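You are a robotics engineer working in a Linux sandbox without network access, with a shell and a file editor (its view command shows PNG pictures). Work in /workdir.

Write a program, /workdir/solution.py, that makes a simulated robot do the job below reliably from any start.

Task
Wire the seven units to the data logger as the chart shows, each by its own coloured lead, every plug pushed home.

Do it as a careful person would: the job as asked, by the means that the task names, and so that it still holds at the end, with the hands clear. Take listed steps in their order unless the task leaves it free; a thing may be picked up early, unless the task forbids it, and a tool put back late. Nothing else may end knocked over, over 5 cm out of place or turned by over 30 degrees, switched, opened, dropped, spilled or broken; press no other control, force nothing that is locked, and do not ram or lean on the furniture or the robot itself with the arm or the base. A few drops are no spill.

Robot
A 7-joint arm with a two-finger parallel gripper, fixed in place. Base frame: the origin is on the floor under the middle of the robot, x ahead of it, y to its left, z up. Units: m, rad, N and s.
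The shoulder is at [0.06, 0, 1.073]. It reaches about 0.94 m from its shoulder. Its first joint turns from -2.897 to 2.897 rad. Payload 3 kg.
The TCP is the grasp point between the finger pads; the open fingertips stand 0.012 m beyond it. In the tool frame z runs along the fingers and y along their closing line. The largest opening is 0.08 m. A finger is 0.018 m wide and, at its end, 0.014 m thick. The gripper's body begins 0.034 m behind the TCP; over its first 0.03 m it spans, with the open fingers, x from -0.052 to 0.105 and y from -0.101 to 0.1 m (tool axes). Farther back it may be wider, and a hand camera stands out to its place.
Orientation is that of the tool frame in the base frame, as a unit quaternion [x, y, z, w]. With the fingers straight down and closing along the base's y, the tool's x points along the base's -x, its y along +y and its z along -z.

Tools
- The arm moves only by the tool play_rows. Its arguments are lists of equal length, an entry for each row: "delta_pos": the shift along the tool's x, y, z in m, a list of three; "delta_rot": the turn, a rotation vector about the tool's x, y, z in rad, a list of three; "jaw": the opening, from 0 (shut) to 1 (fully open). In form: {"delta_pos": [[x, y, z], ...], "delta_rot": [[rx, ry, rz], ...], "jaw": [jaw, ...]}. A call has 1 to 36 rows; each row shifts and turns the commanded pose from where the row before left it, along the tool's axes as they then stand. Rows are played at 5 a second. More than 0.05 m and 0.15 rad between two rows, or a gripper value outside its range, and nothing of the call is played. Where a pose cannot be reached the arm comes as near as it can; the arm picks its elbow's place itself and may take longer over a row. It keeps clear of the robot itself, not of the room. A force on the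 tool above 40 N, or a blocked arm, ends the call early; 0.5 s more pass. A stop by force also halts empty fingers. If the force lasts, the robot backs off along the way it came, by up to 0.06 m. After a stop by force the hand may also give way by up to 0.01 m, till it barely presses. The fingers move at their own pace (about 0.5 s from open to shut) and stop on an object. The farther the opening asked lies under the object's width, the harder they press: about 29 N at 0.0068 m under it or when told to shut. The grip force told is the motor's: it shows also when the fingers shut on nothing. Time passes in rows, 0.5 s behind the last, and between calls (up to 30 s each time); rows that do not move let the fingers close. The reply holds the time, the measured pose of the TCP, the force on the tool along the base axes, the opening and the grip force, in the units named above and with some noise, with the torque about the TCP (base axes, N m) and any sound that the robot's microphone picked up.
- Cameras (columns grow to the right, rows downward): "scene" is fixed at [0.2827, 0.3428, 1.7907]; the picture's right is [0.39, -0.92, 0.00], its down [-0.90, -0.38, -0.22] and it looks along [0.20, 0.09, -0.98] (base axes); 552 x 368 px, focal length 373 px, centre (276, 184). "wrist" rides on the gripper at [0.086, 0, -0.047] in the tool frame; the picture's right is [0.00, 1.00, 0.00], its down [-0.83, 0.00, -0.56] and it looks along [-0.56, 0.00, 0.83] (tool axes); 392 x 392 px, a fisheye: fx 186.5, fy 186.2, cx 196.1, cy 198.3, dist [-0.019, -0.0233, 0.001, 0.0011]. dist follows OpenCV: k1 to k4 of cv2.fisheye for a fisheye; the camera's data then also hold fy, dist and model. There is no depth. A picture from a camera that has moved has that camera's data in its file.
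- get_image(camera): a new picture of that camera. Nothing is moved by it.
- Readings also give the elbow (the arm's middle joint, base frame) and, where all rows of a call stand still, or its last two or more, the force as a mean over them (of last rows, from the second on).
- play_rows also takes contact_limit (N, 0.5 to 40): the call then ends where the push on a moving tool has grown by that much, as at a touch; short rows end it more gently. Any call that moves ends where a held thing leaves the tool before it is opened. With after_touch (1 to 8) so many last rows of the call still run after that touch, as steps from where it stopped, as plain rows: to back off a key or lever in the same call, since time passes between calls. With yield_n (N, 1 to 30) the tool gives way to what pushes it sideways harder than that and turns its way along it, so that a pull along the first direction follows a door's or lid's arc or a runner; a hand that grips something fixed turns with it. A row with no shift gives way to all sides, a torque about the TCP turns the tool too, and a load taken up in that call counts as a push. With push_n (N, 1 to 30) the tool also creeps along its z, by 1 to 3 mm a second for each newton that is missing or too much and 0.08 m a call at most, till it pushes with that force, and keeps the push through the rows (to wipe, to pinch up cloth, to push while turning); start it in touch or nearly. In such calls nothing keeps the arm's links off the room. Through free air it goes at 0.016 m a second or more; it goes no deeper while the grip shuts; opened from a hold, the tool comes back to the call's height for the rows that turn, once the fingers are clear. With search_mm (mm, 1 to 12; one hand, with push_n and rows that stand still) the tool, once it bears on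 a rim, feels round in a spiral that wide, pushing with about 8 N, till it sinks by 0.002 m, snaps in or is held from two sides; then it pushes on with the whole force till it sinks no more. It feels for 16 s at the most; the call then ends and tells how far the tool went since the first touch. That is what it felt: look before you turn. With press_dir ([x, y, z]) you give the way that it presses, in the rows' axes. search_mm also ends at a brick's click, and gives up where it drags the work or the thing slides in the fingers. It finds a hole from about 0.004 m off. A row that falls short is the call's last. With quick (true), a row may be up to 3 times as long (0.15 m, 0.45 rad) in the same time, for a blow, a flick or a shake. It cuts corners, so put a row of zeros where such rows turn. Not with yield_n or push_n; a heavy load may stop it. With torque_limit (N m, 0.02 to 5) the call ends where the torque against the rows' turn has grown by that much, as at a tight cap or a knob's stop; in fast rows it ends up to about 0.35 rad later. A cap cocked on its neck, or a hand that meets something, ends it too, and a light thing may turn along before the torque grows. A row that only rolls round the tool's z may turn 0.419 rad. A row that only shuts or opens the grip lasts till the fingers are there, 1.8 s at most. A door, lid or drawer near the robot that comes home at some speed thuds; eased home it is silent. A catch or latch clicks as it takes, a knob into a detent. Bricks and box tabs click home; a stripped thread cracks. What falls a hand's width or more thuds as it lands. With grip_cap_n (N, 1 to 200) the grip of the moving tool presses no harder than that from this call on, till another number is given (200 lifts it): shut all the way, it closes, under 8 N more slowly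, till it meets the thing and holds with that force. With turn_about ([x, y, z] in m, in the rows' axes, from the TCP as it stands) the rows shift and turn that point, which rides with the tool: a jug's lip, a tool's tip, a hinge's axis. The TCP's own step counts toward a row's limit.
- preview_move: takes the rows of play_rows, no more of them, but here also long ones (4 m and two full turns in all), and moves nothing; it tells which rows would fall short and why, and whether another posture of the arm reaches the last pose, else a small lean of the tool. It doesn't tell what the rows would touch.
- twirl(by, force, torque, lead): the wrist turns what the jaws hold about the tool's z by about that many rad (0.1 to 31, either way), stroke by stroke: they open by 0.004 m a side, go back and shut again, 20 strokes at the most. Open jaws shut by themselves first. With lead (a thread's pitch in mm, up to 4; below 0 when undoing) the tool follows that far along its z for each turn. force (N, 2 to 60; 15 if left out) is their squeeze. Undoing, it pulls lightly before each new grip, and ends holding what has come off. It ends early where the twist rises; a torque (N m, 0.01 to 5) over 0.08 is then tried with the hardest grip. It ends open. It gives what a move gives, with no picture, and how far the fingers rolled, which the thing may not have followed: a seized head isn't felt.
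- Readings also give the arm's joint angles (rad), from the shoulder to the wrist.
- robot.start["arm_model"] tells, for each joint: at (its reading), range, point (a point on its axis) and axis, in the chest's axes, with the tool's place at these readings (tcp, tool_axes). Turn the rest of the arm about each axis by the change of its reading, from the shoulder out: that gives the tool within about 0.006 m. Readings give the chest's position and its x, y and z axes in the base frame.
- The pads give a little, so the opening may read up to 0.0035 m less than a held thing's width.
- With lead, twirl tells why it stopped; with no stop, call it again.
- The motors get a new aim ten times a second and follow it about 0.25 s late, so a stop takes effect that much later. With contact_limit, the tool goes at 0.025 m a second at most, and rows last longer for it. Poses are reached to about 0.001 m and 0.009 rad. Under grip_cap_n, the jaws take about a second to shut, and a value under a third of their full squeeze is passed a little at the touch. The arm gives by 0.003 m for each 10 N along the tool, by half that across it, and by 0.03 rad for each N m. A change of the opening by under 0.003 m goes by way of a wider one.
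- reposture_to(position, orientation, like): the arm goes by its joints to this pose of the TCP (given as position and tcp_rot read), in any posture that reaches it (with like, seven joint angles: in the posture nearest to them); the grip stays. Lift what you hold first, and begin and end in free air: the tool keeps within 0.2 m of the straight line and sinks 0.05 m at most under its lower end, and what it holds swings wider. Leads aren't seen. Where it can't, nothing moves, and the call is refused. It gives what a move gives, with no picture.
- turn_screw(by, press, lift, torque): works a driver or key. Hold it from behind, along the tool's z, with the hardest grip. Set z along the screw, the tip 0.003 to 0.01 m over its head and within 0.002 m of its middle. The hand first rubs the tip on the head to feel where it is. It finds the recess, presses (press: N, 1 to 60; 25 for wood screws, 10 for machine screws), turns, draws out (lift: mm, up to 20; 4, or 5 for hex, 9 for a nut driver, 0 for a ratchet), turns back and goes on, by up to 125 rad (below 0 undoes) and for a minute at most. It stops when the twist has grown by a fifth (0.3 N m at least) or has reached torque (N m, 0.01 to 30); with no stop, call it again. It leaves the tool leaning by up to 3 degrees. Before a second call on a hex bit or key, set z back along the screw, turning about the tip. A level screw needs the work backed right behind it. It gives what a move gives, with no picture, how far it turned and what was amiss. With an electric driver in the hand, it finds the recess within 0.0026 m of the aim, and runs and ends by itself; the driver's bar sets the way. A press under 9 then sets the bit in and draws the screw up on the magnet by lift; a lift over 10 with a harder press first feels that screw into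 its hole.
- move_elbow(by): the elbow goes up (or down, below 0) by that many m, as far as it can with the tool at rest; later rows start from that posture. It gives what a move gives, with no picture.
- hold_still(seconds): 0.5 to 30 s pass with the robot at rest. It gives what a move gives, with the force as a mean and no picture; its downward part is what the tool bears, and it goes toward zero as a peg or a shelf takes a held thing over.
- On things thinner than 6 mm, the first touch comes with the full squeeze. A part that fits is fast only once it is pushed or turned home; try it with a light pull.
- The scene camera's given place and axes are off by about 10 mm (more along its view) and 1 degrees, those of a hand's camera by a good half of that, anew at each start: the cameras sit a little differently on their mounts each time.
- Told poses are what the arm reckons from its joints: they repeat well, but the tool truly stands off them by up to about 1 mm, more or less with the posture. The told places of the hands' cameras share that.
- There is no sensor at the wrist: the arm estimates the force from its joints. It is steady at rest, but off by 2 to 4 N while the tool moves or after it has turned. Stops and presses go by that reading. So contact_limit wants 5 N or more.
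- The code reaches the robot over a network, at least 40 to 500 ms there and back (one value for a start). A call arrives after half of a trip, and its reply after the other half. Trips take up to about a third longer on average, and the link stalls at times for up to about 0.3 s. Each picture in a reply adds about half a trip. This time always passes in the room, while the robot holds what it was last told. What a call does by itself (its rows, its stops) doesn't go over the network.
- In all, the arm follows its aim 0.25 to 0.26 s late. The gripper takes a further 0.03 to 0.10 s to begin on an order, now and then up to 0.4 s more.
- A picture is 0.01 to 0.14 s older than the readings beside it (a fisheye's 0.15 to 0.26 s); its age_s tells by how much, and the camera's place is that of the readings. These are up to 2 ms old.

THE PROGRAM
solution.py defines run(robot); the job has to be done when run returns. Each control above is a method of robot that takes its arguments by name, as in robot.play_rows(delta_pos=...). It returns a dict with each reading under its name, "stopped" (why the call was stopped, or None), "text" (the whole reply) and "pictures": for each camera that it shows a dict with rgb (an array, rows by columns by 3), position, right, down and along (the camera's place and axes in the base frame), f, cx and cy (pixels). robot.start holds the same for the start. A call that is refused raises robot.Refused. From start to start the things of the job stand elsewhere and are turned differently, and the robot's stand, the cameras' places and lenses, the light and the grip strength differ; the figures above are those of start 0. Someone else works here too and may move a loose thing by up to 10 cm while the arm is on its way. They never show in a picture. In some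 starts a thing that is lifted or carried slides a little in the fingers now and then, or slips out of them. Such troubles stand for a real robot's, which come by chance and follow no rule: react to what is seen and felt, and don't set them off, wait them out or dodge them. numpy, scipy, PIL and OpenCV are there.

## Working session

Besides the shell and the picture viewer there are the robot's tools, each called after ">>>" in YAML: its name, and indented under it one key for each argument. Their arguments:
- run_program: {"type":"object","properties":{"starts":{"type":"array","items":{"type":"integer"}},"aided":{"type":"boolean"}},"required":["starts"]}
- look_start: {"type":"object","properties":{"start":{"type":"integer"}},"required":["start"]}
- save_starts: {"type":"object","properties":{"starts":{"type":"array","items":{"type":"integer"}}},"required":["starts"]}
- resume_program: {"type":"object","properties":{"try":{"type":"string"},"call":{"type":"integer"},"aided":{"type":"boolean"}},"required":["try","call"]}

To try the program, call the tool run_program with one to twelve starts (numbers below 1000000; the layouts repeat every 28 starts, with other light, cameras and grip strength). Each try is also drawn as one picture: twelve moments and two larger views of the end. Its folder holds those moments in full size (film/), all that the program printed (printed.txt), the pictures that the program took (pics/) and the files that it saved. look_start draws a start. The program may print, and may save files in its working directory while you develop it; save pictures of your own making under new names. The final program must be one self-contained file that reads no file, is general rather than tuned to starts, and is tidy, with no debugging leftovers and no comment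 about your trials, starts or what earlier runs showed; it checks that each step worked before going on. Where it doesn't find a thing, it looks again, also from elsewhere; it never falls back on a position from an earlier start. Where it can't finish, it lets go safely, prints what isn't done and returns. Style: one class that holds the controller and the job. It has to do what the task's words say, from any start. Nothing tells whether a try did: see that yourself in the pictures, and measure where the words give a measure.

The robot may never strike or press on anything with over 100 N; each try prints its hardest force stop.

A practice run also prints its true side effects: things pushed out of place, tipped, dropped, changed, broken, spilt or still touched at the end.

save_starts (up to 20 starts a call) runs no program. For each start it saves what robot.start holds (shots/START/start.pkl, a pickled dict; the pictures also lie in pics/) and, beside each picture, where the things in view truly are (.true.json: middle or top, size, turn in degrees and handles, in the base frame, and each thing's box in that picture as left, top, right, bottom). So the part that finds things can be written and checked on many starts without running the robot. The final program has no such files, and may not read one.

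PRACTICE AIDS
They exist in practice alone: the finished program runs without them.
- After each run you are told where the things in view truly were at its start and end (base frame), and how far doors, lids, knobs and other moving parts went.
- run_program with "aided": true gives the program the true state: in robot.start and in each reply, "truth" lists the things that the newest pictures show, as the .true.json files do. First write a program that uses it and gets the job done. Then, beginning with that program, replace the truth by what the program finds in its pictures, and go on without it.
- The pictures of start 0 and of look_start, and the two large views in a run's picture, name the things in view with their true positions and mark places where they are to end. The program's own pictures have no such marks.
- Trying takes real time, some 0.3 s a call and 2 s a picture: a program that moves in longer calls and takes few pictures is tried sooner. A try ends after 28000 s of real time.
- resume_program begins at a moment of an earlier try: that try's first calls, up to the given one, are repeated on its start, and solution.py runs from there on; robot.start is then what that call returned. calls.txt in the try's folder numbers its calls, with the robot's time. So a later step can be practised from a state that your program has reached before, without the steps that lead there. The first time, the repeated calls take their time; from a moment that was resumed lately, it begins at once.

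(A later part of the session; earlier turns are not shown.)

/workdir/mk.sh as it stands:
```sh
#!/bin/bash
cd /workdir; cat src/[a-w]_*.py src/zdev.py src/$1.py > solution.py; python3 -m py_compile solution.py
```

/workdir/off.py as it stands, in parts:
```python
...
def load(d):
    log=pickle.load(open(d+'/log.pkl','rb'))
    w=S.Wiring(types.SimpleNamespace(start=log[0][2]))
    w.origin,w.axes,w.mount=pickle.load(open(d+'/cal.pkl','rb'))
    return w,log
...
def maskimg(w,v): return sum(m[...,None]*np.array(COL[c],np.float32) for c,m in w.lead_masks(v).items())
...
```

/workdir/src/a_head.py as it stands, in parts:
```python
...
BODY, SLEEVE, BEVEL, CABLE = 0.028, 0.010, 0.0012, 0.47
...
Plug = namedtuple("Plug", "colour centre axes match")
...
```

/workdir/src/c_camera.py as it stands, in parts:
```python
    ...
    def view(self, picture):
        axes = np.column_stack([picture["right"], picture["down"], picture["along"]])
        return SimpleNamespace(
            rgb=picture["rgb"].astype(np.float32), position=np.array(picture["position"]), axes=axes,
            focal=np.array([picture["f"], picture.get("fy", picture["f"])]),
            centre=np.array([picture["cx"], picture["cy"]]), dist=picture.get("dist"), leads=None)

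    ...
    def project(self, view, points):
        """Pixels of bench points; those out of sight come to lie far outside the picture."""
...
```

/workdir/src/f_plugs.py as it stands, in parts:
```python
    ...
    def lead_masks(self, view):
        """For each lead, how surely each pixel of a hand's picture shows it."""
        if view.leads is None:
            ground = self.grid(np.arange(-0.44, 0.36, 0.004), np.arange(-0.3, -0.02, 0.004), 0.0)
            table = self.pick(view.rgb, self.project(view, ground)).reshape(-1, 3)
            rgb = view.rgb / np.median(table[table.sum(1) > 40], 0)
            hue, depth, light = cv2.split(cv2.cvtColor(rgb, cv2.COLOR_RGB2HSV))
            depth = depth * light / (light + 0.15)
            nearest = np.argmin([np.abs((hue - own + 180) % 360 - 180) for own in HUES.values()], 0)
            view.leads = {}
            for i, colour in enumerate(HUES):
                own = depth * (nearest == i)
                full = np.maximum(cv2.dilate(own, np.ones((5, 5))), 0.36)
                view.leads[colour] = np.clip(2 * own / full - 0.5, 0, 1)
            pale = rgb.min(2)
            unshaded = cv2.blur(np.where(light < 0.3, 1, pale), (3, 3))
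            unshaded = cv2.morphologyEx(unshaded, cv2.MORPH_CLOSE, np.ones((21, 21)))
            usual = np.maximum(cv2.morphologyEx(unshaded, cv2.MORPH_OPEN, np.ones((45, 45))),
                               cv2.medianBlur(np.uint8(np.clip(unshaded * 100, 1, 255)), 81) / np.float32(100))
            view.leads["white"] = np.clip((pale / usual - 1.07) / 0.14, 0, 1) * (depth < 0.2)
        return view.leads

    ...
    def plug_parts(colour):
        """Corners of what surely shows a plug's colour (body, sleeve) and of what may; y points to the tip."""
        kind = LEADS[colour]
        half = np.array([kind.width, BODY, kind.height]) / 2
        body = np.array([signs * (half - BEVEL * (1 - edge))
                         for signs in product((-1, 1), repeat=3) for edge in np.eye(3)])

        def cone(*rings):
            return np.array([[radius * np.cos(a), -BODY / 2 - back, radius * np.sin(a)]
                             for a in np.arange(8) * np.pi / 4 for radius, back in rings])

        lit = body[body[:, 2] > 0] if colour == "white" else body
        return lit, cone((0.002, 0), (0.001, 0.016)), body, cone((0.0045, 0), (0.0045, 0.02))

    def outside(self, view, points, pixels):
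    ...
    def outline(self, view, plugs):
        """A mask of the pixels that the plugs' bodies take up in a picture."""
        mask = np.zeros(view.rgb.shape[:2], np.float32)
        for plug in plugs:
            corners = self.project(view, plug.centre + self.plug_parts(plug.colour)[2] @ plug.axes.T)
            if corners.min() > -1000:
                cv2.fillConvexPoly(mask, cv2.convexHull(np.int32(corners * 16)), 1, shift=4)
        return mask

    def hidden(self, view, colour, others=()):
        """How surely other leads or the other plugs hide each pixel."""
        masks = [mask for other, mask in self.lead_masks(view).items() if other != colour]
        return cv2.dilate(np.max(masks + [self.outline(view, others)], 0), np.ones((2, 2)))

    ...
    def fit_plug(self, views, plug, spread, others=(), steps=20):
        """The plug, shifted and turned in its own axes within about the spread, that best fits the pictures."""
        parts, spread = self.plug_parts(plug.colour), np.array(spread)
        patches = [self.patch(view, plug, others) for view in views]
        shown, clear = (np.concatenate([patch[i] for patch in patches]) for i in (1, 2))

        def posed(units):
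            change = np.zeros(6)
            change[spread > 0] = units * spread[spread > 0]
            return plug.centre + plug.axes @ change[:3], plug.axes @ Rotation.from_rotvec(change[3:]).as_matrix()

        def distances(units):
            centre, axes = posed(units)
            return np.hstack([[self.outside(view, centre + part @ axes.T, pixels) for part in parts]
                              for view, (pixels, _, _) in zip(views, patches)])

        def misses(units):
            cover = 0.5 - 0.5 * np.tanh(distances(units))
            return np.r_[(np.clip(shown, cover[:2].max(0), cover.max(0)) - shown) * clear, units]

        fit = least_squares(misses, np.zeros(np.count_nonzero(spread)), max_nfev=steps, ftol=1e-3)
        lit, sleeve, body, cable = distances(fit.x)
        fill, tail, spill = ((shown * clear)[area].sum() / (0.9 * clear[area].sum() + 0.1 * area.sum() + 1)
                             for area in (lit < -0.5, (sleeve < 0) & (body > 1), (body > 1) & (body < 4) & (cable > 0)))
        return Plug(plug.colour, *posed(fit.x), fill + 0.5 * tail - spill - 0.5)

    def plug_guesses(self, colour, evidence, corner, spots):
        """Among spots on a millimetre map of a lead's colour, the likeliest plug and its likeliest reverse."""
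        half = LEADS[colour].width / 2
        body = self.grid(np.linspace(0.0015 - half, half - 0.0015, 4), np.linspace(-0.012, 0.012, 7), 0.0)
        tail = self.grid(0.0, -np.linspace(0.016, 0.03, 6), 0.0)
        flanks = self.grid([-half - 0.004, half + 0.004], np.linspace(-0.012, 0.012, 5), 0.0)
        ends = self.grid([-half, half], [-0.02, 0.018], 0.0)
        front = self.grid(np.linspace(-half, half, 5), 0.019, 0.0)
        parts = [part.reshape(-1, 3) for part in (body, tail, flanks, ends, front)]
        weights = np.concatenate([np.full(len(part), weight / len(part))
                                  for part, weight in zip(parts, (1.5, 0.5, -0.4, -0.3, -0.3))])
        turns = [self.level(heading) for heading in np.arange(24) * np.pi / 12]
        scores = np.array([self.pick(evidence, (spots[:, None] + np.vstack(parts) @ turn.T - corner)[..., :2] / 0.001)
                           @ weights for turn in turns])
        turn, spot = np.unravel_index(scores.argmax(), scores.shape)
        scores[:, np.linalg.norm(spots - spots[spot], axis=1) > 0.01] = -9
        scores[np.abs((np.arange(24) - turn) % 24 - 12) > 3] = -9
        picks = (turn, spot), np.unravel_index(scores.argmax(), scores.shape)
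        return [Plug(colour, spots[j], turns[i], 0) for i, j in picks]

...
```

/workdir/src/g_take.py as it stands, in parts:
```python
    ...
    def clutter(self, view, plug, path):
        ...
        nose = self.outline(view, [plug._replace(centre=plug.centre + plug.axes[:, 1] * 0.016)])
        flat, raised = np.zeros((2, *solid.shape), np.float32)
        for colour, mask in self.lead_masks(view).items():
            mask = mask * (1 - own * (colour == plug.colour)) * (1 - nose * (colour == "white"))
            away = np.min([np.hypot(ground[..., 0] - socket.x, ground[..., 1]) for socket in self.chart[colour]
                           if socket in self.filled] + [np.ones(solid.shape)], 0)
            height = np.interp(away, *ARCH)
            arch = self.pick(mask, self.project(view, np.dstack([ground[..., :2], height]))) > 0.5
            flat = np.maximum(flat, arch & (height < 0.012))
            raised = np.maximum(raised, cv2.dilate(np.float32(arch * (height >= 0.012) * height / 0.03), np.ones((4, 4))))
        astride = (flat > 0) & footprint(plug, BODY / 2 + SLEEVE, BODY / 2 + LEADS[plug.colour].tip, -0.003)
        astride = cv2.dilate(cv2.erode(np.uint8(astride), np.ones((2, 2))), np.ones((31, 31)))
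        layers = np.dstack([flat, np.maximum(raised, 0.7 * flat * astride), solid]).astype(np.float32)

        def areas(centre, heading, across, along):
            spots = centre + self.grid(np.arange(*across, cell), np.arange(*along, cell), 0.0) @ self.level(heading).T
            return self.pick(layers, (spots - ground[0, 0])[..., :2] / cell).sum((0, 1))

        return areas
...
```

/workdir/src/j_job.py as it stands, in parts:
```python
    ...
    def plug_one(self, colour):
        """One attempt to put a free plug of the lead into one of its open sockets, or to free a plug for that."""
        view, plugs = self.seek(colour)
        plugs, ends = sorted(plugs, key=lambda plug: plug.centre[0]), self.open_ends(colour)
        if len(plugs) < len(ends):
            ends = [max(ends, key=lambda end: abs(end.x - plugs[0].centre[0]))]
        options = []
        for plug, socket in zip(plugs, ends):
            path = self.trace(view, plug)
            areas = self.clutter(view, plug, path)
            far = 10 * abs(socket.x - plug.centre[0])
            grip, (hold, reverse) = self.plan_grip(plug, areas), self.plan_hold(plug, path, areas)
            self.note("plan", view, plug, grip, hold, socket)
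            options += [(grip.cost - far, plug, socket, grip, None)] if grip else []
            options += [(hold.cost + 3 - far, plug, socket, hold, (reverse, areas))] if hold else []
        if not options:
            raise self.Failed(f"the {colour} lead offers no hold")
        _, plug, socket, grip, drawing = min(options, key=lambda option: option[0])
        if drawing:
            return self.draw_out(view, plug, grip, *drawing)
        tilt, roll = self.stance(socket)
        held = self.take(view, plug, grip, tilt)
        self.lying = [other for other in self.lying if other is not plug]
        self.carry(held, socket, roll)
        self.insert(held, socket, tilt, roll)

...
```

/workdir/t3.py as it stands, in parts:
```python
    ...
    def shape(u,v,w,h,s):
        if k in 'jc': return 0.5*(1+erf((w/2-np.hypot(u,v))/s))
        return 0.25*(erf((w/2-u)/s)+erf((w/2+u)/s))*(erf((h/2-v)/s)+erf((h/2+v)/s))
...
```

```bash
s=s.replace("            return r\n","            if name=='play_rows' and ('heard: pop' in r['text'] or 'thud' in r['text']): print(f'   [{len(s.log)-1}] HEARD',[l for l in r['text'].splitlines() if l.startswith('heard')])\n            return r\n")
open('/workdir/src/zdev.py','w').write(s)
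E
cat > src/x2.py <<'E'
def run(robot):
    rec=Rec(robot); w=Dev(rec)
    try:
        w.work()
        print('FILLED',len(w.filled),'t',w.reply['time_s'])
        for y,z,t in ((-0.06,0.2,0.6),(-0.1,0.24,0.45)):
            w.travel([0,y,z],w.hand(0,t),jaw=0.08,rest=2); w.look()
    except Exception: traceback.print_exc(file=__import__('sys').stdout)
    finally: rec.save()
E
./mk.sh x2; cat > t17.py <<'E'
from off import *
d=sys.argv[1]; a,b=int(sys.argv[2]),int(sys.argv[3])
w,log=load(d); N=notes(d); ims=[]
SO={k.name:k for k in S.UNITS+S.PORTS}
for n,(name,kw,r) in enumerate(log):
    if name!='get_image' or not a<=n<=b or 'wrist' not in r['pictures']: continue
    v=w.view(r['pictures']['wrist']); e=w.eye(v)[0]
    if e[2]<0.17: continue
    fl=[x for x in N if x[1]>=n]; fl=(fl[0] if fl else N[-1])[4]
    w.filled={SO[k]:c for k,c in fl}
    t=time.time(); pl=[q for c in S.LEADS if w.open_ends(c) for q in w.lying_plugs(v,c)]
    print(n,'%.1fs'%(time.time()-t),[(q.colour[:3],*(q.centre[:2]*1000).round().astype(int).tolist(),round(hdg(q.axes)),round(float(q.match),2)) for q in pl])
    im=draw(w,v,pl,2)
    for q in pl:
        for p,h in w.trace(v,q): cv2.circle(im,tuple(((w.project(v,p)+0.5)*2).astype(int).tolist()),1,(255,255,255),-1)
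    im=im[:520][::-1,::-1].copy(); cv2.putText(im,f'{n}',(5,20),0,0.7,(0,255,255),2); ims.append(im)
ims=ims[::int(sys.argv[4]) if len(sys.argv)>4 else 1][:9]
while len(ims)%3: ims.append(ims[0]*0)
cv2.imwrite('v/a.png',np.vstack([np.hstack(ims[i:i+3]) for i in range(0,len(ims),3)]))
E
python t17.py runs/009_start0 200 460 4
```

```text
210 0.9s [('yel', 141, -212, -113, 0.63)]
219 1.1s [('yel', 141, -212, -113, 0.66)]
228 0.9s [('yel', 140, -212, -113, 0.67)]
237 1.0s [('yel', 23, -185, 87, 0.95), ('yel', 38, -174, 77, 0.76), ('yel', 141, -212, -113, 0.66)]
246 1.1s [('yel', 24, -185, 87, 0.94), ('yel', 38, -174, 77, 0.77), ('yel', 140, -212, -112, 0.66)]
255 1.1s [('yel', 24, -185, 87, 0.95), ('yel', 38, -174, 76, 0.76), ('yel', 140, -212, -112, 0.66)]
264 1.1s [('yel', 24, -185, 87, 0.95), ('yel', 37, -174, 77, 0.77), ('yel', 140, -212, -113, 0.67)]
273 1.0s [('yel', 24, -185, 88, 0.94), ('yel', 37, -174, 77, 0.75), ('yel', 140, -212, -113, 0.67)]
282 0.8s [('red', -230, -100, 28, 0.94), ('red', -271, -73, 16, 0.93), ('blu', -143, -110, -4, 0.98), ('blu', -179, -136, -22, 0.96)]
301 1.2s [('red', -226, -91, 32, 0.97), ('red', -271, -74, 16, 0.94), ('red', -175, -193, -164, 0.71), ('gre', -381, -95, -20, 0.85), ('blu', -187, -121, 3, 0.97)]
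320 0.8s [('red', -250, -40, 33, 0.96), ('red', -272, -72, 23, 0.96), ('gre', -381, -95, -22, 0.86), ('gre', -425, -78, -21, 0.83)]
331 1.2s [('red', -307, -48, 29, 0.95), ('red', -283, -84, 26, 0.73), ('gre', -381, -95, -23, 0.9), ('gre', -426, -77, -22, 0.86)]
334 1.3s [('red', -306, -48, 30, 0.82), ('red', -280, -87, 27, 0.68), ('gre', -381, -95, -22, 0.95), ('gre', -426, -77, -22, 0.92)]
337 1.1s []
340 0.9s [('yel', 38, -174, 76, 0.84), ('yel', 28, -185, 88, 0.76), ('yel', 210, -209, 74, 0.61)]
345 0.9s [('yel', 26, -185, 88, 0.82), ('yel', 37, -174, 76, 0.81), ('yel', 210, -209, 74, 0.6)]
348 0.6s []
351 0.8s [('red', -306, -48, 30, 0.8), ('red', -281, -85, 26, 0.71), ('gre', -381, -95, -22, 0.95), ('gre', -425, -77, -22, 0.92)]
356 0.8s [('red', -306, -48, 30, 0.85), ('red', -280, -87, 27, 0.69), ('gre', -381, -95, -22, 0.94), ('gre', -425, -77, -22, 0.92)]
359 0.5s []
362 0.7s [('yel', 38, -174, 76, 0.84), ('yel', 26, -185, 88, 0.8), ('yel', 216, -212, -111, 0.59)]
367 0.7s [('yel', 38, -174, 76, 0.82), ('yel', 27, -185, 88, 0.79), ('yel', 216, -212, -111, 0.59)]
370 0.6s []
373 0.9s [('red', -306, -48, 30, 0.83), ('red', -282, -83, 25, 0.7), ('gre', -381, -95, -22, 0.94), ('gre', -425, -77, -21, 0.93)]
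378 0.9s [('red', -306, -48, 30, 0.81), ('red', -281, -85, 26, 0.72), ('gre', -381, -95, -22, 0.95), ('gre', -425, -77, -22, 0.92)]
381 0.7s []
384 0.7s [('yel', 27, -185, 87, 0.8), ('yel', 39, -174, 75, 0.78), ('yel', 217, -212, -111, 0.59)]
389 0.7s [('yel', 39, -174, 76, 0.8), ('yel', 27, -185, 88, 0.79), ('yel', 216, -212, -111, 0.59)]
392 0.7s []
395 1.0s [('red', -306, -48, 30, 0.81), ('red', -281, -86, 26, 0.7), ('gre', -381, -95, -22, 0.94), ('gre', -425, -77, -22, 0.93)]
400 0.9s [('red', -306, -48, 30, 0.81), ('red', -281, -85, 26, 0.71), ('gre', -381, -95, -22, 0.94), ('gre', -425, -77, -22, 0.92)]
403 0.7s []
406 0.7s [('yel', 39, -174, 75, 0.8), ('yel', 28, -185, 88, 0.78), ('yel', 216, -212, -111, 0.61)]
412 0.9s [('red', -280, -87, 26, 0.67), ('red', -306, -48, 30, 0.62), ('gre', -381, -95, -23, 0.98), ('gre', -425, -77, -23, 0.95)]
432 0.7s [('red', -288, -67, 15, 0.76), ('gre', -420, -74, 52, 0.97)]
451 0.8s [('red', -307, -48, 29, 0.93), ('red', -283, -82, 25, 0.76)]
454 0.8s [('yel', 23, -185, 87, 0.93)]
458 0.1s []
```

View /workdir/v/a.png

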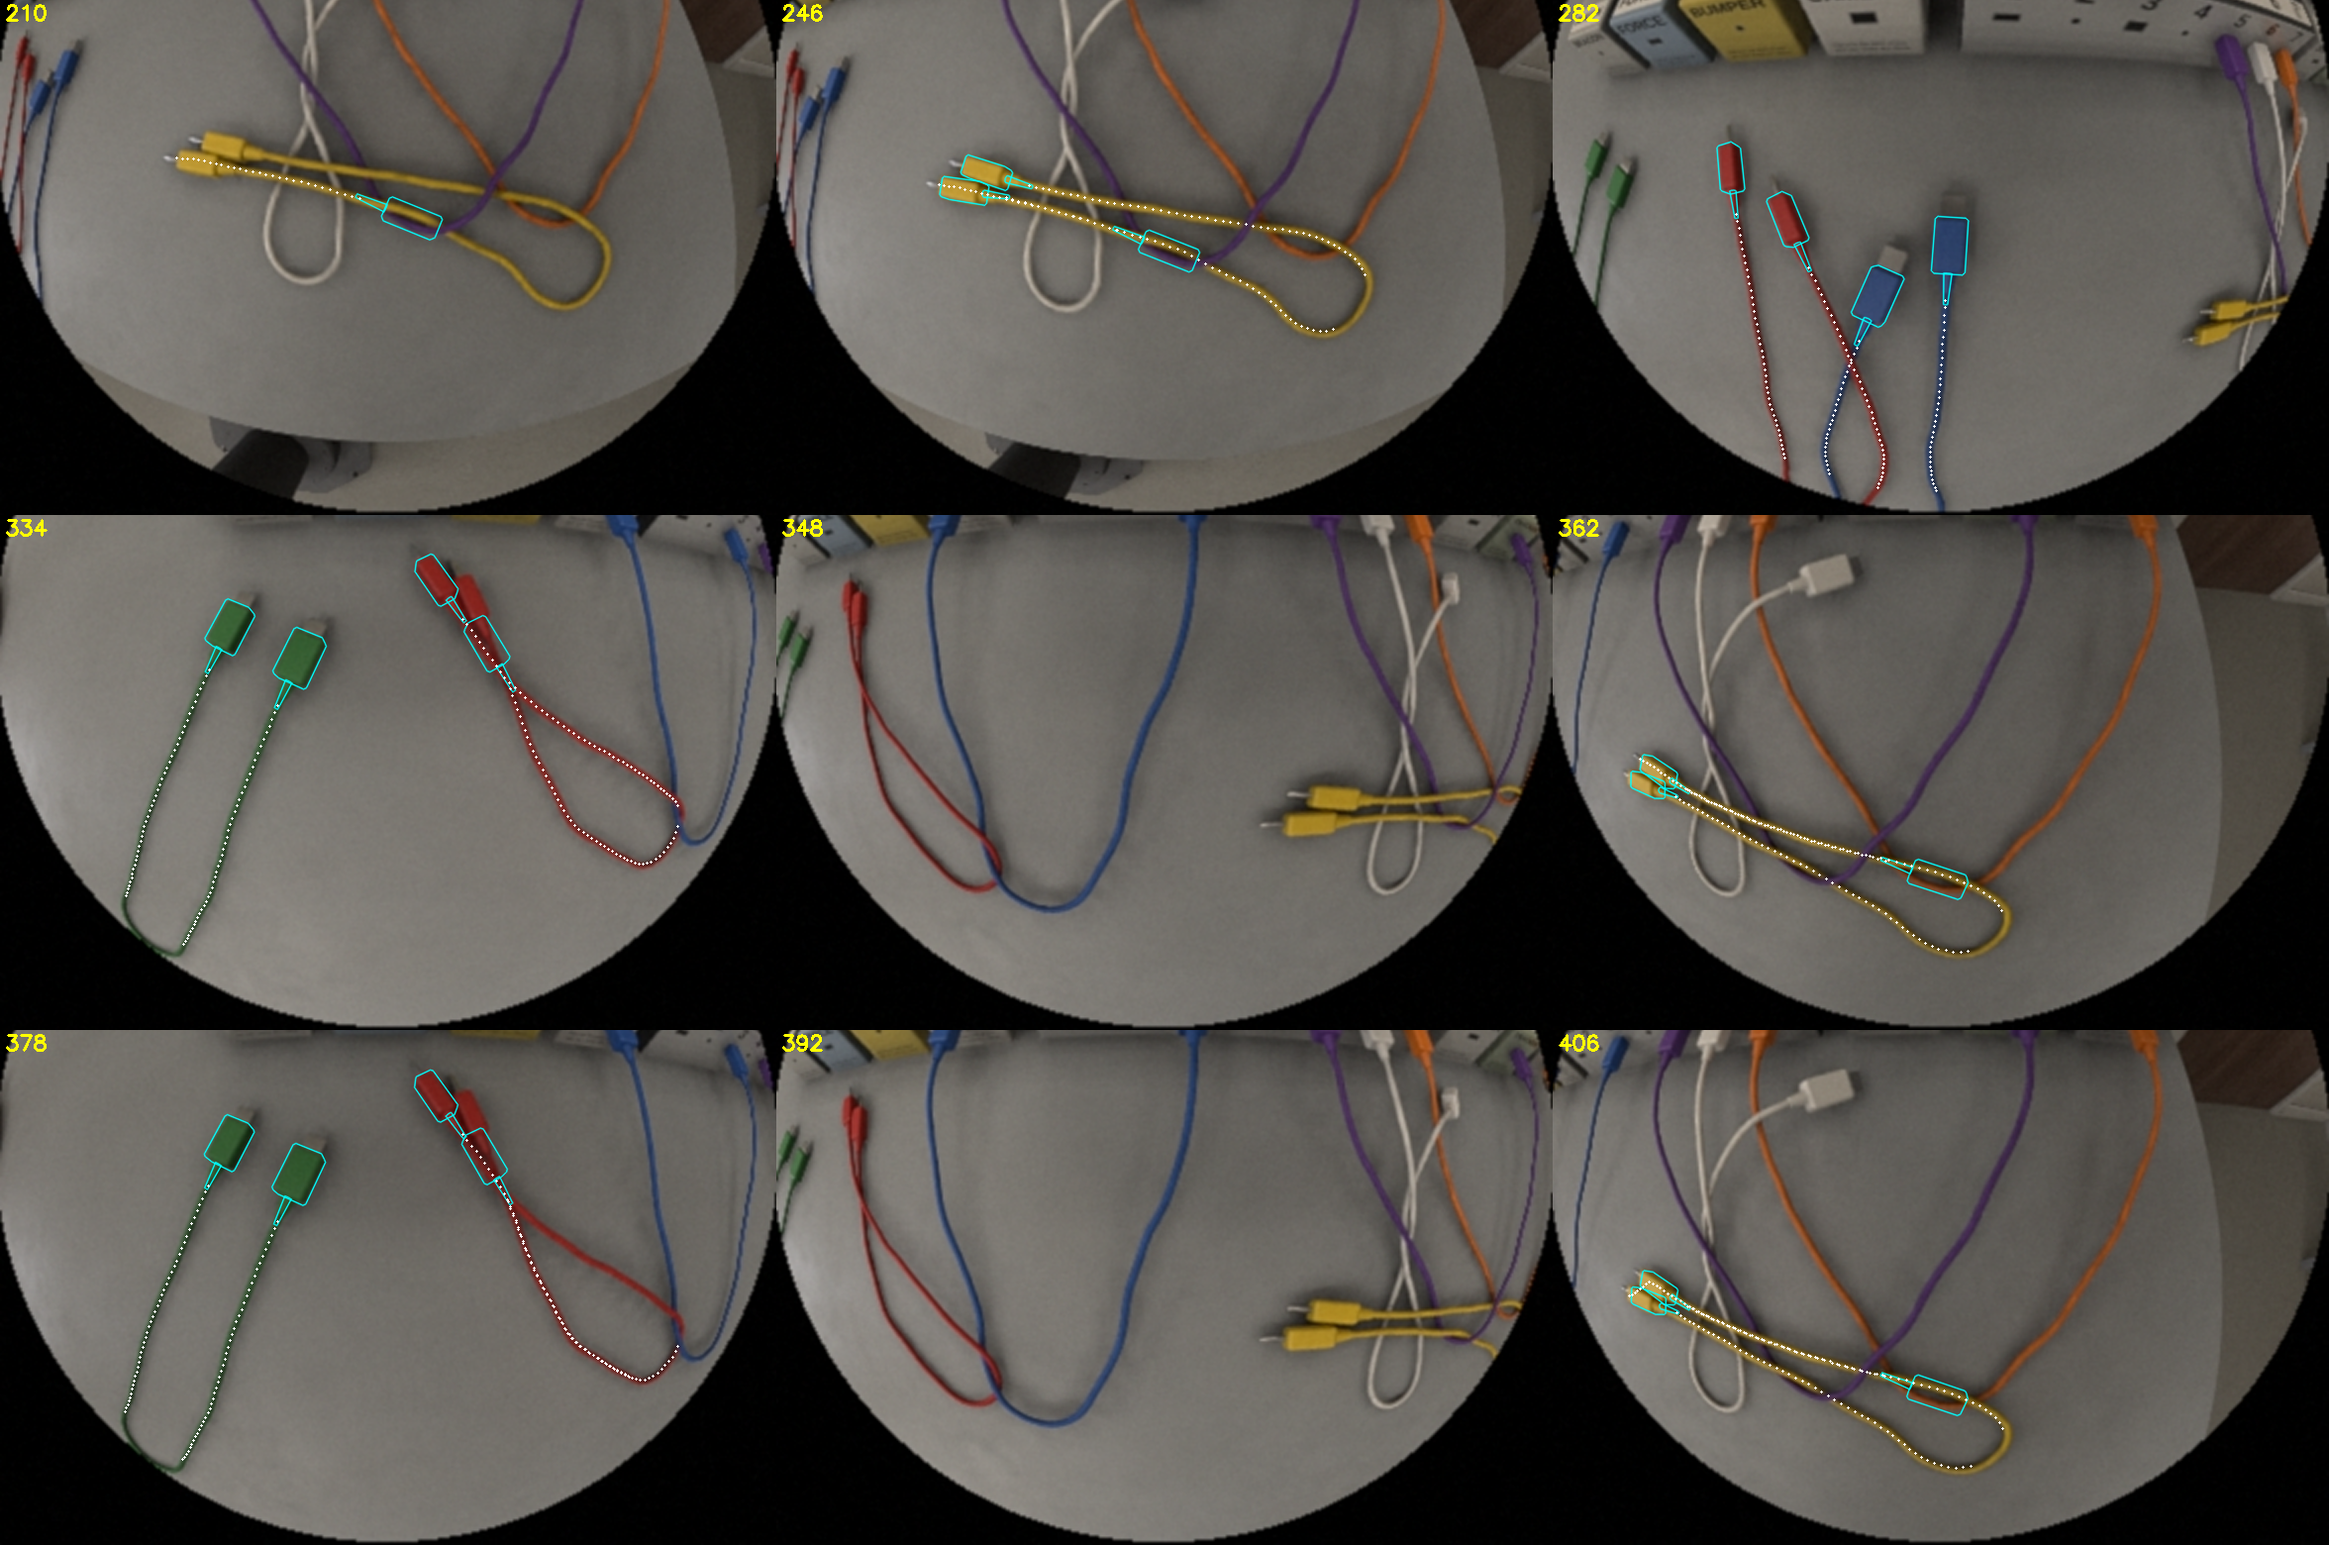

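```bash
cd /workdir && cat > t18.py <<'E'
from off import *
w,log=load('runs/009_start0'); ims=[]
for n,c,p in ((210,'yellow',(0.04,-0.18)),(348,'yellow',(0.04,-0.18)),(334,'red',(-0.29,-0.07)),(210,'yellow',(0.14,-0.21))):
    v=w.view(log[n][2]['pictures']['wrist']); q=(w.project(v,[*p,0.006])).astype(int)
    cr=lambda im:cv2.resize(im[q[1]-40:q[1]+40,q[0]-40:q[0]+40][::-1,::-1].clip(0,255).astype(np.uint8),None,fx=5,fy=5,interpolation=cv2.INTER_NEAREST)
    g=lambda m:np.dstack([m*255]*3)
    ims.append(np.vstack([cr(v.rgb[...,::-1]),cr(maskimg(w,v)),cr(g(w.hidden(v,c)))]))
cv2.imwrite('v/a.png',np.hstack(ims))
E
python t18.py
```

```text
(no output)
```

View /workdir/v/a.png

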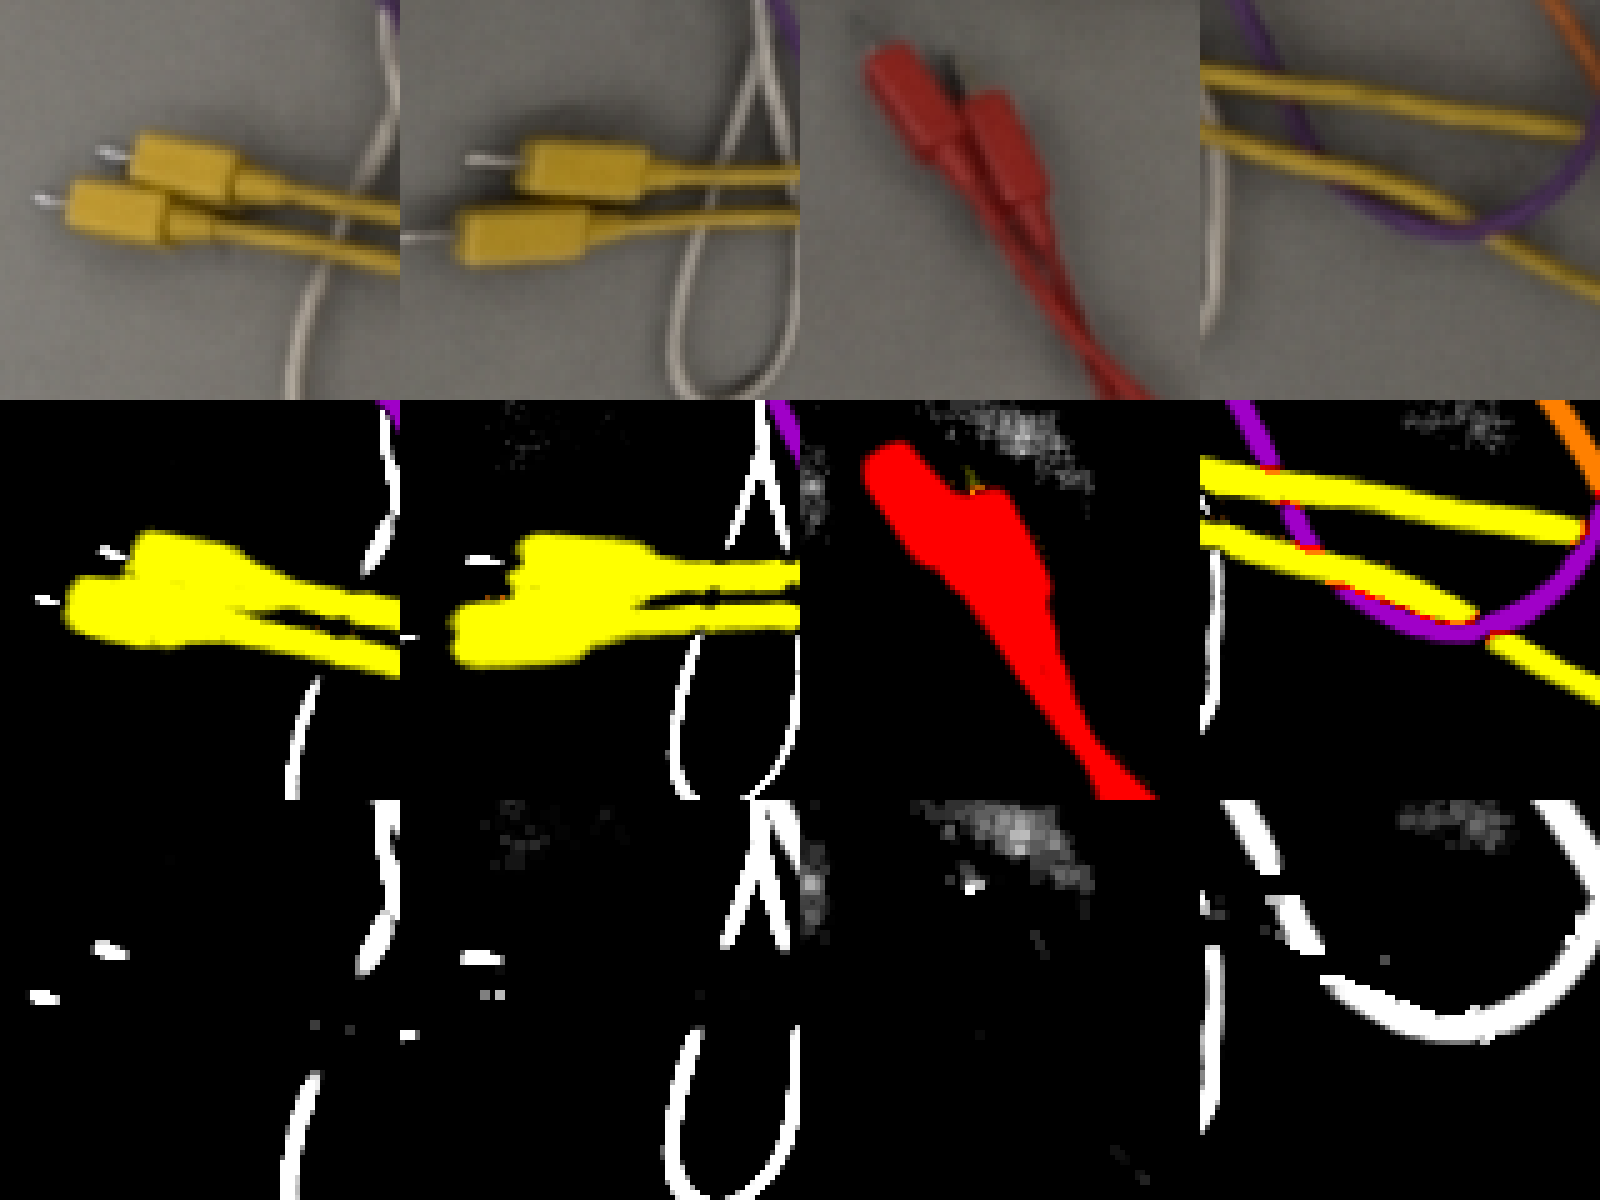

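```bash
cd /workdir && python - <<'E'
s=open('src/f_plugs.py').read()
s=s.replace('''            depth = depth * light / (light + 0.15)
''','''            chroma = depth * light
            depth = chroma / (light + 0.15)
''')
s=s.replace('''                own = depth * (nearest == i)
                full = np.maximum(cv2.dilate(own, np.ones((5, 5))), 0.36)
                view.leads[colour] = np.clip(2 * own / full - 0.5, 0, 1)
''','''                own = chroma * (nearest == i)
                full = np.maximum(cv2.dilate(own, np.ones((5, 5))), 0.22)
                view.leads[colour] = np.clip(2.5 * own / full - 0.8, 0, 1) * np.clip((depth - 0.12) / 0.1, 0, 1)
''')
open('src/f_plugs.py','w').write(s)
E
./mk.sh x2; python t18.py;  python t17.py runs/009_start0 200 380 4; cp v/a.png v/b.png; python t18.py
```

```text
210 0.7s [('yel', 24, -185, 86, 0.89), ('yel', 40, -176, 79, 0.66)]
219 0.5s [('yel', 24, -185, 86, 0.88), ('yel', 39, -176, 79, 0.76)]
228 0.4s [('yel', 24, -186, 86, 0.91), ('yel', 39, -176, 79, 0.79)]
237 0.5s [('yel', 24, -185, 86, 0.93), ('yel', 38, -174, 79, 0.85)]
246 0.5s [('yel', 24, -185, 86, 0.91), ('yel', 38, -174, 79, 0.84)]
255 0.4s [('yel', 24, -185, 86, 0.92), ('yel', 38, -174, 78, 0.84)]
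264 0.4s [('yel', 23, -185, 86, 0.92), ('yel', 37, -174, 78, 0.84)]
273 0.4s [('yel', 24, -185, 86, 0.91), ('yel', 37, -174, 78, 0.81)]
282 0.7s [('red', -271, -74, 17, 0.89), ('red', -230, -101, 29, 0.88), ('blu', -143, -110, -4, 0.96), ('blu', -179, -137, -22, 0.93)]
301 0.6s [('red', -226, -91, 33, 0.93), ('red', -271, -74, 17, 0.89), ('gre', -382, -96, -20, 0.84), ('blu', -187, -121, 3, 0.96)]
320 0.6s [('red', -250, -40, 32, 0.94), ('red', -272, -73, 24, 0.93), ('gre', -381, -96, -22, 0.85), ('gre', -426, -78, -21, 0.78)]
331 0.6s [('red', -307, -49, 31, 0.94), ('gre', -381, -95, -22, 0.87), ('gre', -426, -77, -21, 0.86)]
334 0.8s [('red', -306, -48, 31, 0.67), ('red', -283, -81, 23, 0.67), ('gre', -381, -95, -22, 0.92), ('gre', -426, -77, -22, 0.89)]
337 0.4s [('yel', 24, -186, 86, 0.94), ('yel', 38, -174, 78, 0.85)]
340 0.5s [('yel', 26, -185, 86, 0.87), ('yel', 38, -175, 76, 0.6)]
345 0.6s [('yel', 36, -175, 77, 0.69)]
348 0.4s [('yel', 24, -186, 87, 0.92), ('yel', 38, -174, 78, 0.85)]
351 0.8s [('red', -283, -81, 23, 0.67), ('red', -306, -48, 31, 0.62), ('gre', -381, -95, -21, 0.91), ('gre', -425, -77, -22, 0.89)]
356 0.7s [('red', -306, -48, 31, 0.67), ('red', -281, -84, 25, 0.66), ('gre', -381, -95, -21, 0.91), ('gre', -425, -77, -21, 0.89)]
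359 0.4s [('yel', 24, -185, 86, 0.92), ('yel', 38, -174, 78, 0.85)]
362 0.5s [('yel', 26, -185, 86, 0.85), ('yel', 37, -175, 77, 0.64)]
367 0.7s [('yel', 36, -175, 78, 0.7)]
370 0.3s [('yel', 24, -185, 86, 0.94), ('yel', 38, -174, 78, 0.84)]
373 0.8s [('red', -306, -48, 31, 0.71), ('red', -281, -84, 25, 0.66), ('gre', -381, -95, -22, 0.91), ('gre', -426, -77, -22, 0.9)]
378 0.8s [('red', -281, -84, 25, 0.67), ('red', -306, -48, 31, 0.67), ('gre', -381, -95, -22, 0.92), ('gre', -426, -77, -22, 0.89)]
```

View /workdir/v/a.png

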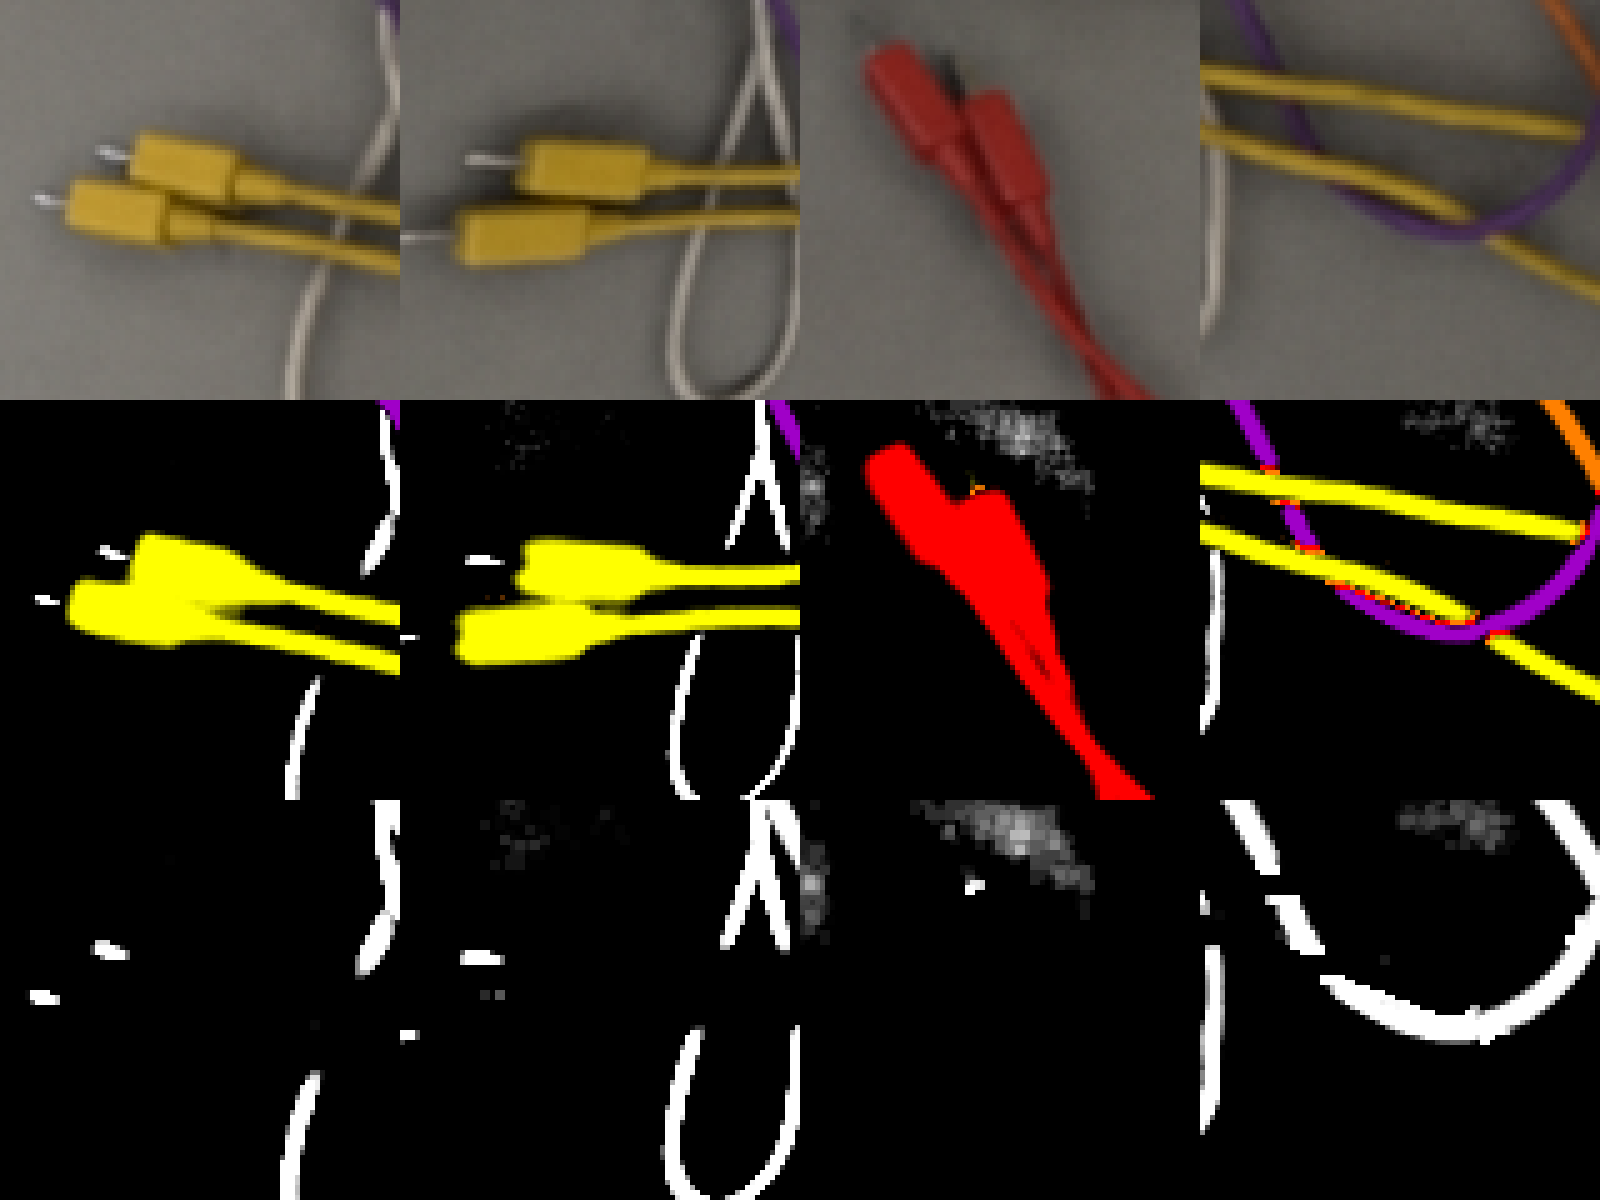

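```bash
cd /workdir && python - <<'E'
s=open('src/f_plugs.py').read()
s=s.replace('''        """A mask of the pixels that the plugs' bodies take up in a picture."""
        mask = np.zeros(view.rgb.shape[:2], np.float32)
        for plug in plugs:
            corners = self.project(view, plug.centre + self.plug_parts(plug.colour)[2] @ plug.axes.T)
            if corners.min() > -1000:
                cv2.fillConvexPoly(mask, cv2.convexHull(np.int32(corners * 16)), 1, shift=4)
''','''        """A mask of the pixels that the plugs take up in a picture."""
        mask = np.zeros(view.rgb.shape[:2], np.float32)
        for plug in plugs:
            for part in self.plug_parts(plug.colour)[2:4]:
                corners = self.project(view, plug.centre + part @ plug.axes.T)
                if corners.min() > -1000:
                    cv2.fillConvexPoly(mask, cv2.convexHull(np.int32(corners * 16)), 1, shift=4)
''')
s=s.replace('''        return lit, cone((0.002, 0), (0.001, 0.016)), body, cone((0.0045, 0), (0.0045, 0.02))
''','''        before = body * [0.7, 0.3, 0.5] + [0, BODY / 2 + 0.004, 0]
        return lit, cone((0.002, 0), (0.001, 0.016)), body, cone((0.0045, 0), (0.004, 0.02)), before
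''')
s=s.replace('''"""Corners of what surely shows a plug's colour (body, sleeve) and of what may; y points to the tip."""''',
'''"""Corners of what surely shows a plug's colour (body, sleeve), of what may, and of the space before it."""''')
s=s.replace('''        def distances(units):
            centre, axes = posed(units)
''','''        def distances(units, parts):
            centre, axes = posed(units)
''')
s=s.replace("np.tanh(distances(units))","np.tanh(distances(units, parts[:4]))")
a=s.index("        lit, sleeve, body, cable = distances"); b=s.index("    def plug_guesses")
s=s[:a]+'''        lit, sleeve, body, cable, before = distances(fit.x, parts)
        zones = (lit < -0.5, (sleeve < 0) & (body > 1), (body > 1) & (body < 4) & (cable > 0), (before < 0) & (body > 1))
        shares = [(shown * clear)[zone].sum() / (0.9 * clear[zone].sum() + 0.1 * zone.sum() + 1) for zone in zones]
        return Plug(plug.colour, *posed(fit.x), np.dot(shares, (1, 0.5, -0.7, -0.3 * (plug.colour != "white"))) - 0.5)

'''+s[b:]
open('src/f_plugs.py','w').write(s)
s=open('src/g_take.py').read()
s=s.replace('''            flat = np.maximum(flat, arch & (height < 0.012))
''','''            flat = np.maximum(flat, arch & (height < 0.012))
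            solid |= cv2.morphologyEx(np.uint8(arch), cv2.MORPH_OPEN, cv2.getStructuringElement(cv2.MORPH_ELLIPSE, (11, 11))) > 0
''')
open('src/g_take.py','w').write(s)
s=open('src/j_job.py').read()
s=s.replace("far = 10 * abs(socket.x - plug.centre[0])","far = 10 * abs(socket.x - plug.centre[0]) - 10 * max(0.8 - plug.match, 0)")
open('src/j_job.py','w').write(s)
E
./mk.sh x2;  python t17.py runs/009_start0 310 460 4;  python t17.py runs/009_start17 100 330 2
```

```text
320 0.6s [('red', -250, -40, 32, 0.94), ('red', -272, -73, 24, 0.93), ('gre', -381, -96, -22, 0.85), ('gre', -426, -78, -21, 0.78)]
331 0.6s [('red', -307, -49, 31, 0.94), ('red', -288, -61, 16, 0.81), ('gre', -382, -95, -22, 0.87), ('gre', -426, -77, -21, 0.86)]
334 0.6s [('red', -306, -48, 31, 0.77), ('red', -287, -61, 15, 0.73), ('gre', -381, -95, -22, 0.92), ('gre', -426, -77, -22, 0.89)]
337 0.4s [('yel', 38, -174, 77, 0.95), ('yel', 24, -186, 86, 0.94)]
340 0.3s [('yel', 38, -175, 77, 0.86), ('yel', 26, -185, 85, 0.85)]
345 0.3s [('yel', 26, -185, 84, 0.85), ('yel', 38, -175, 77, 0.85)]
348 0.3s [('yel', 39, -174, 77, 0.95), ('yel', 24, -186, 86, 0.92)]
351 0.7s [('red', -306, -48, 31, 0.79), ('red', -287, -61, 15, 0.75), ('gre', -381, -95, -21, 0.91), ('gre', -425, -77, -22, 0.89)]
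356 0.7s [('red', -306, -48, 31, 0.81), ('red', -287, -61, 15, 0.76), ('gre', -381, -95, -21, 0.91), ('gre', -425, -77, -21, 0.89)]
359 0.4s [('yel', 38, -174, 77, 0.95), ('yel', 24, -185, 86, 0.92)]
362 0.4s [('yel', 38, -175, 77, 0.87), ('yel', 26, -185, 85, 0.85)]
367 0.4s [('yel', 37, -175, 77, 0.87), ('yel', 26, -185, 85, 0.86)]
370 0.4s [('yel', 39, -174, 77, 0.94), ('yel', 24, -186, 86, 0.93)]
373 0.7s [('red', -306, -48, 31, 0.77), ('red', -287, -62, 15, 0.72), ('gre', -381, -95, -22, 0.91), ('gre', -426, -77, -22, 0.9)]
378 0.7s [('red', -306, -48, 31, 0.74), ('red', -288, -62, 15, 0.73), ('gre', -381, -95, -22, 0.92), ('gre', -426, -77, -22, 0.89)]
381 0.4s [('yel', 39, -174, 77, 0.94), ('yel', 24, -185, 86, 0.93)]
384 0.5s [('yel', 38, -175, 77, 0.86), ('yel', 26, -185, 85, 0.83)]
389 0.5s [('yel', 37, -175, 77, 0.86), ('yel', 26, -185, 85, 0.85)]
392 0.6s [('yel', 39, -174, 77, 0.94), ('yel', 24, -185, 86, 0.94)]
395 1.0s [('red', -288, -62, 15, 0.75), ('red', -306, -49, 31, 0.75), ('gre', -381, -95, -22, 0.92), ('gre', -425, -77, -22, 0.89)]
400 0.7s [('red', -306, -48, 31, 0.78), ('red', -288, -62, 15, 0.77), ('gre', -381, -95, -22, 0.91), ('gre', -426, -77, -22, 0.89)]
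403 0.4s [('yel', 38, -174, 77, 0.94), ('yel', 24, -185, 86, 0.92)]
406 0.4s [('yel', 26, -185, 84, 0.87), ('yel', 38, -175, 77, 0.85)]
412 0.7s [('red', -288, -61, 15, 0.81), ('red', -306, -48, 31, 0.61), ('gre', -381, -95, -23, 0.96), ('gre', -426, -77, -23, 0.93)]
432 0.6s [('red', -306, -49, 34, 0.85), ('gre', -420, -74, 52, 0.95)]
451 0.4s [('red', -306, -49, 30, 0.9), ('red', -288, -61, 15, 0.71)]
454 0.4s [('yel', 38, -175, 78, 0.91), ('yel', 24, -186, 86, 0.89)]
458 0.1s []
102 1.3s [('whi', 156, -33, 17, 0.96), ('whi', 190, -24, 17, 0.92), ('pur', 126, -88, 6, 0.9), ('pur', 78, -93, 6, 0.86), ('ora', 339, -87, -34, 0.93)]
107 1.4s [('whi', 158, -33, 17, 0.96), ('whi', 192, -25, 16, 0.96), ('pur', 80, -93, 5, 0.85), ('pur', 127, -88, 7, 0.85), ('ora', 340, -89, -35, 0.93)]
131 0.9s [('yel', 1, -109, -12, 0.89), ('whi', 156, -33, 16, 0.98), ('whi', 190, -24, 23, 0.97), ('pur', 78, -93, 6, 0.9), ('pur', 125, -88, 8, 0.81)]
142 1.1s [('whi', 254, -77, -6, 0.99), ('whi', 204, -60, 27, 0.98), ('pur', 78, -93, 5, 0.89)]
163 0.7s [('whi', 244, -69, -43, 0.97), ('pur', 125, -88, 2, 0.59)]
182 0.9s [('yel', -44, -103, -10, 0.93), ('yel', 1, -109, -12, 0.88), ('blu', -103, -103, 4, 0.9), ('pur', 79, -93, 5, 0.96), ('pur', 127, -88, 6, 0.88)]
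186 0.8s [('yel', -45, -103, -10, 0.92), ('yel', 0, -109, -12, 0.88), ('pur', 126, -88, 6, 0.84), ('pur', 78, -93, 6, 0.8)]
198 0.8s [('yel', 1, -108, -13, 0.89), ('pur', 79, -96, 8, 0.62)]
201 0.6s [('pur', 79, -97, 8, 0.59), ('pur', 122, -79, 30, 0.57)]
204 1.1s [('red', -250, -90, 7, 0.85), ('yel', -44, -103, -10, 0.96), ('yel', 2, -109, -12, 0.95), ('blu', -149, -112, 11, 0.89), ('blu', -103, -102, 5, 0.89), ('pur', 80, -97, 7, 0.95), ('pur', 128, -88, 8, 0.94)]
208 0.8s [('yel', -45, -103, -10, 0.89), ('yel', 1, -109, -13, 0.88), ('pur', 126, -88, 9, 0.78), ('pur', 79, -98, 6, 0.72)]
219 0.7s [('yel', -44, -103, -11, 0.92), ('yel', 1, -109, -13, 0.88), ('pur', 79, -98, 6, 0.75), ('pur', 127, -87, 12, 0.74)]
230 0.7s [('yel', -44, -103, -10, 0.91), ('yel', 1, -109, -12, 0.89), ('pur', 79, -98, 7, 0.76), ('pur', 127, -86, 14, 0.61)]
241 0.8s [('yel', -44, -103, -11, 0.9), ('yel', 2, -108, -12, 0.89), ('pur', 80, -97, 7, 0.76)]
244 0.8s [('yel', -44, -103, -11, 0.93), ('yel', 1, -108, -13, 0.9), ('blu', -103, -102, 3, 0.88), ('pur', 79, -97, 6, 0.95)]
264 0.5s [('pur', 133, -80, 25, 0.76)]
268 0.6s [('yel', 2, -109, -12, 0.89), ('yel', -44, -103, -11, 0.88), ('pur', 134, -80, 19, 0.83)]
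281 0.6s [('yel', -44, -103, -10, 0.91), ('yel', 1, -109, -12, 0.88), ('pur', 133, -75, 24, 0.86)]
293 0.3s [('pur', 140, -120, 63, 0.6)]
296 0.7s [('yel', -45, -103, -11, 0.91), ('yel', 1, -108, -13, 0.9), ('pur', 142, -119, 59, 0.78)]
308 1.0s [('yel', -44, -103, -10, 0.97), ('yel', 2, -109, -12, 0.96), ('blu', -149, -112, 10, 0.92), ('blu', -102, -102, 4, 0.88)]
327 1.2s [('yel', -1, -109, -49, 0.97), ('blu', -124, -89, -71, 0.56)]
```

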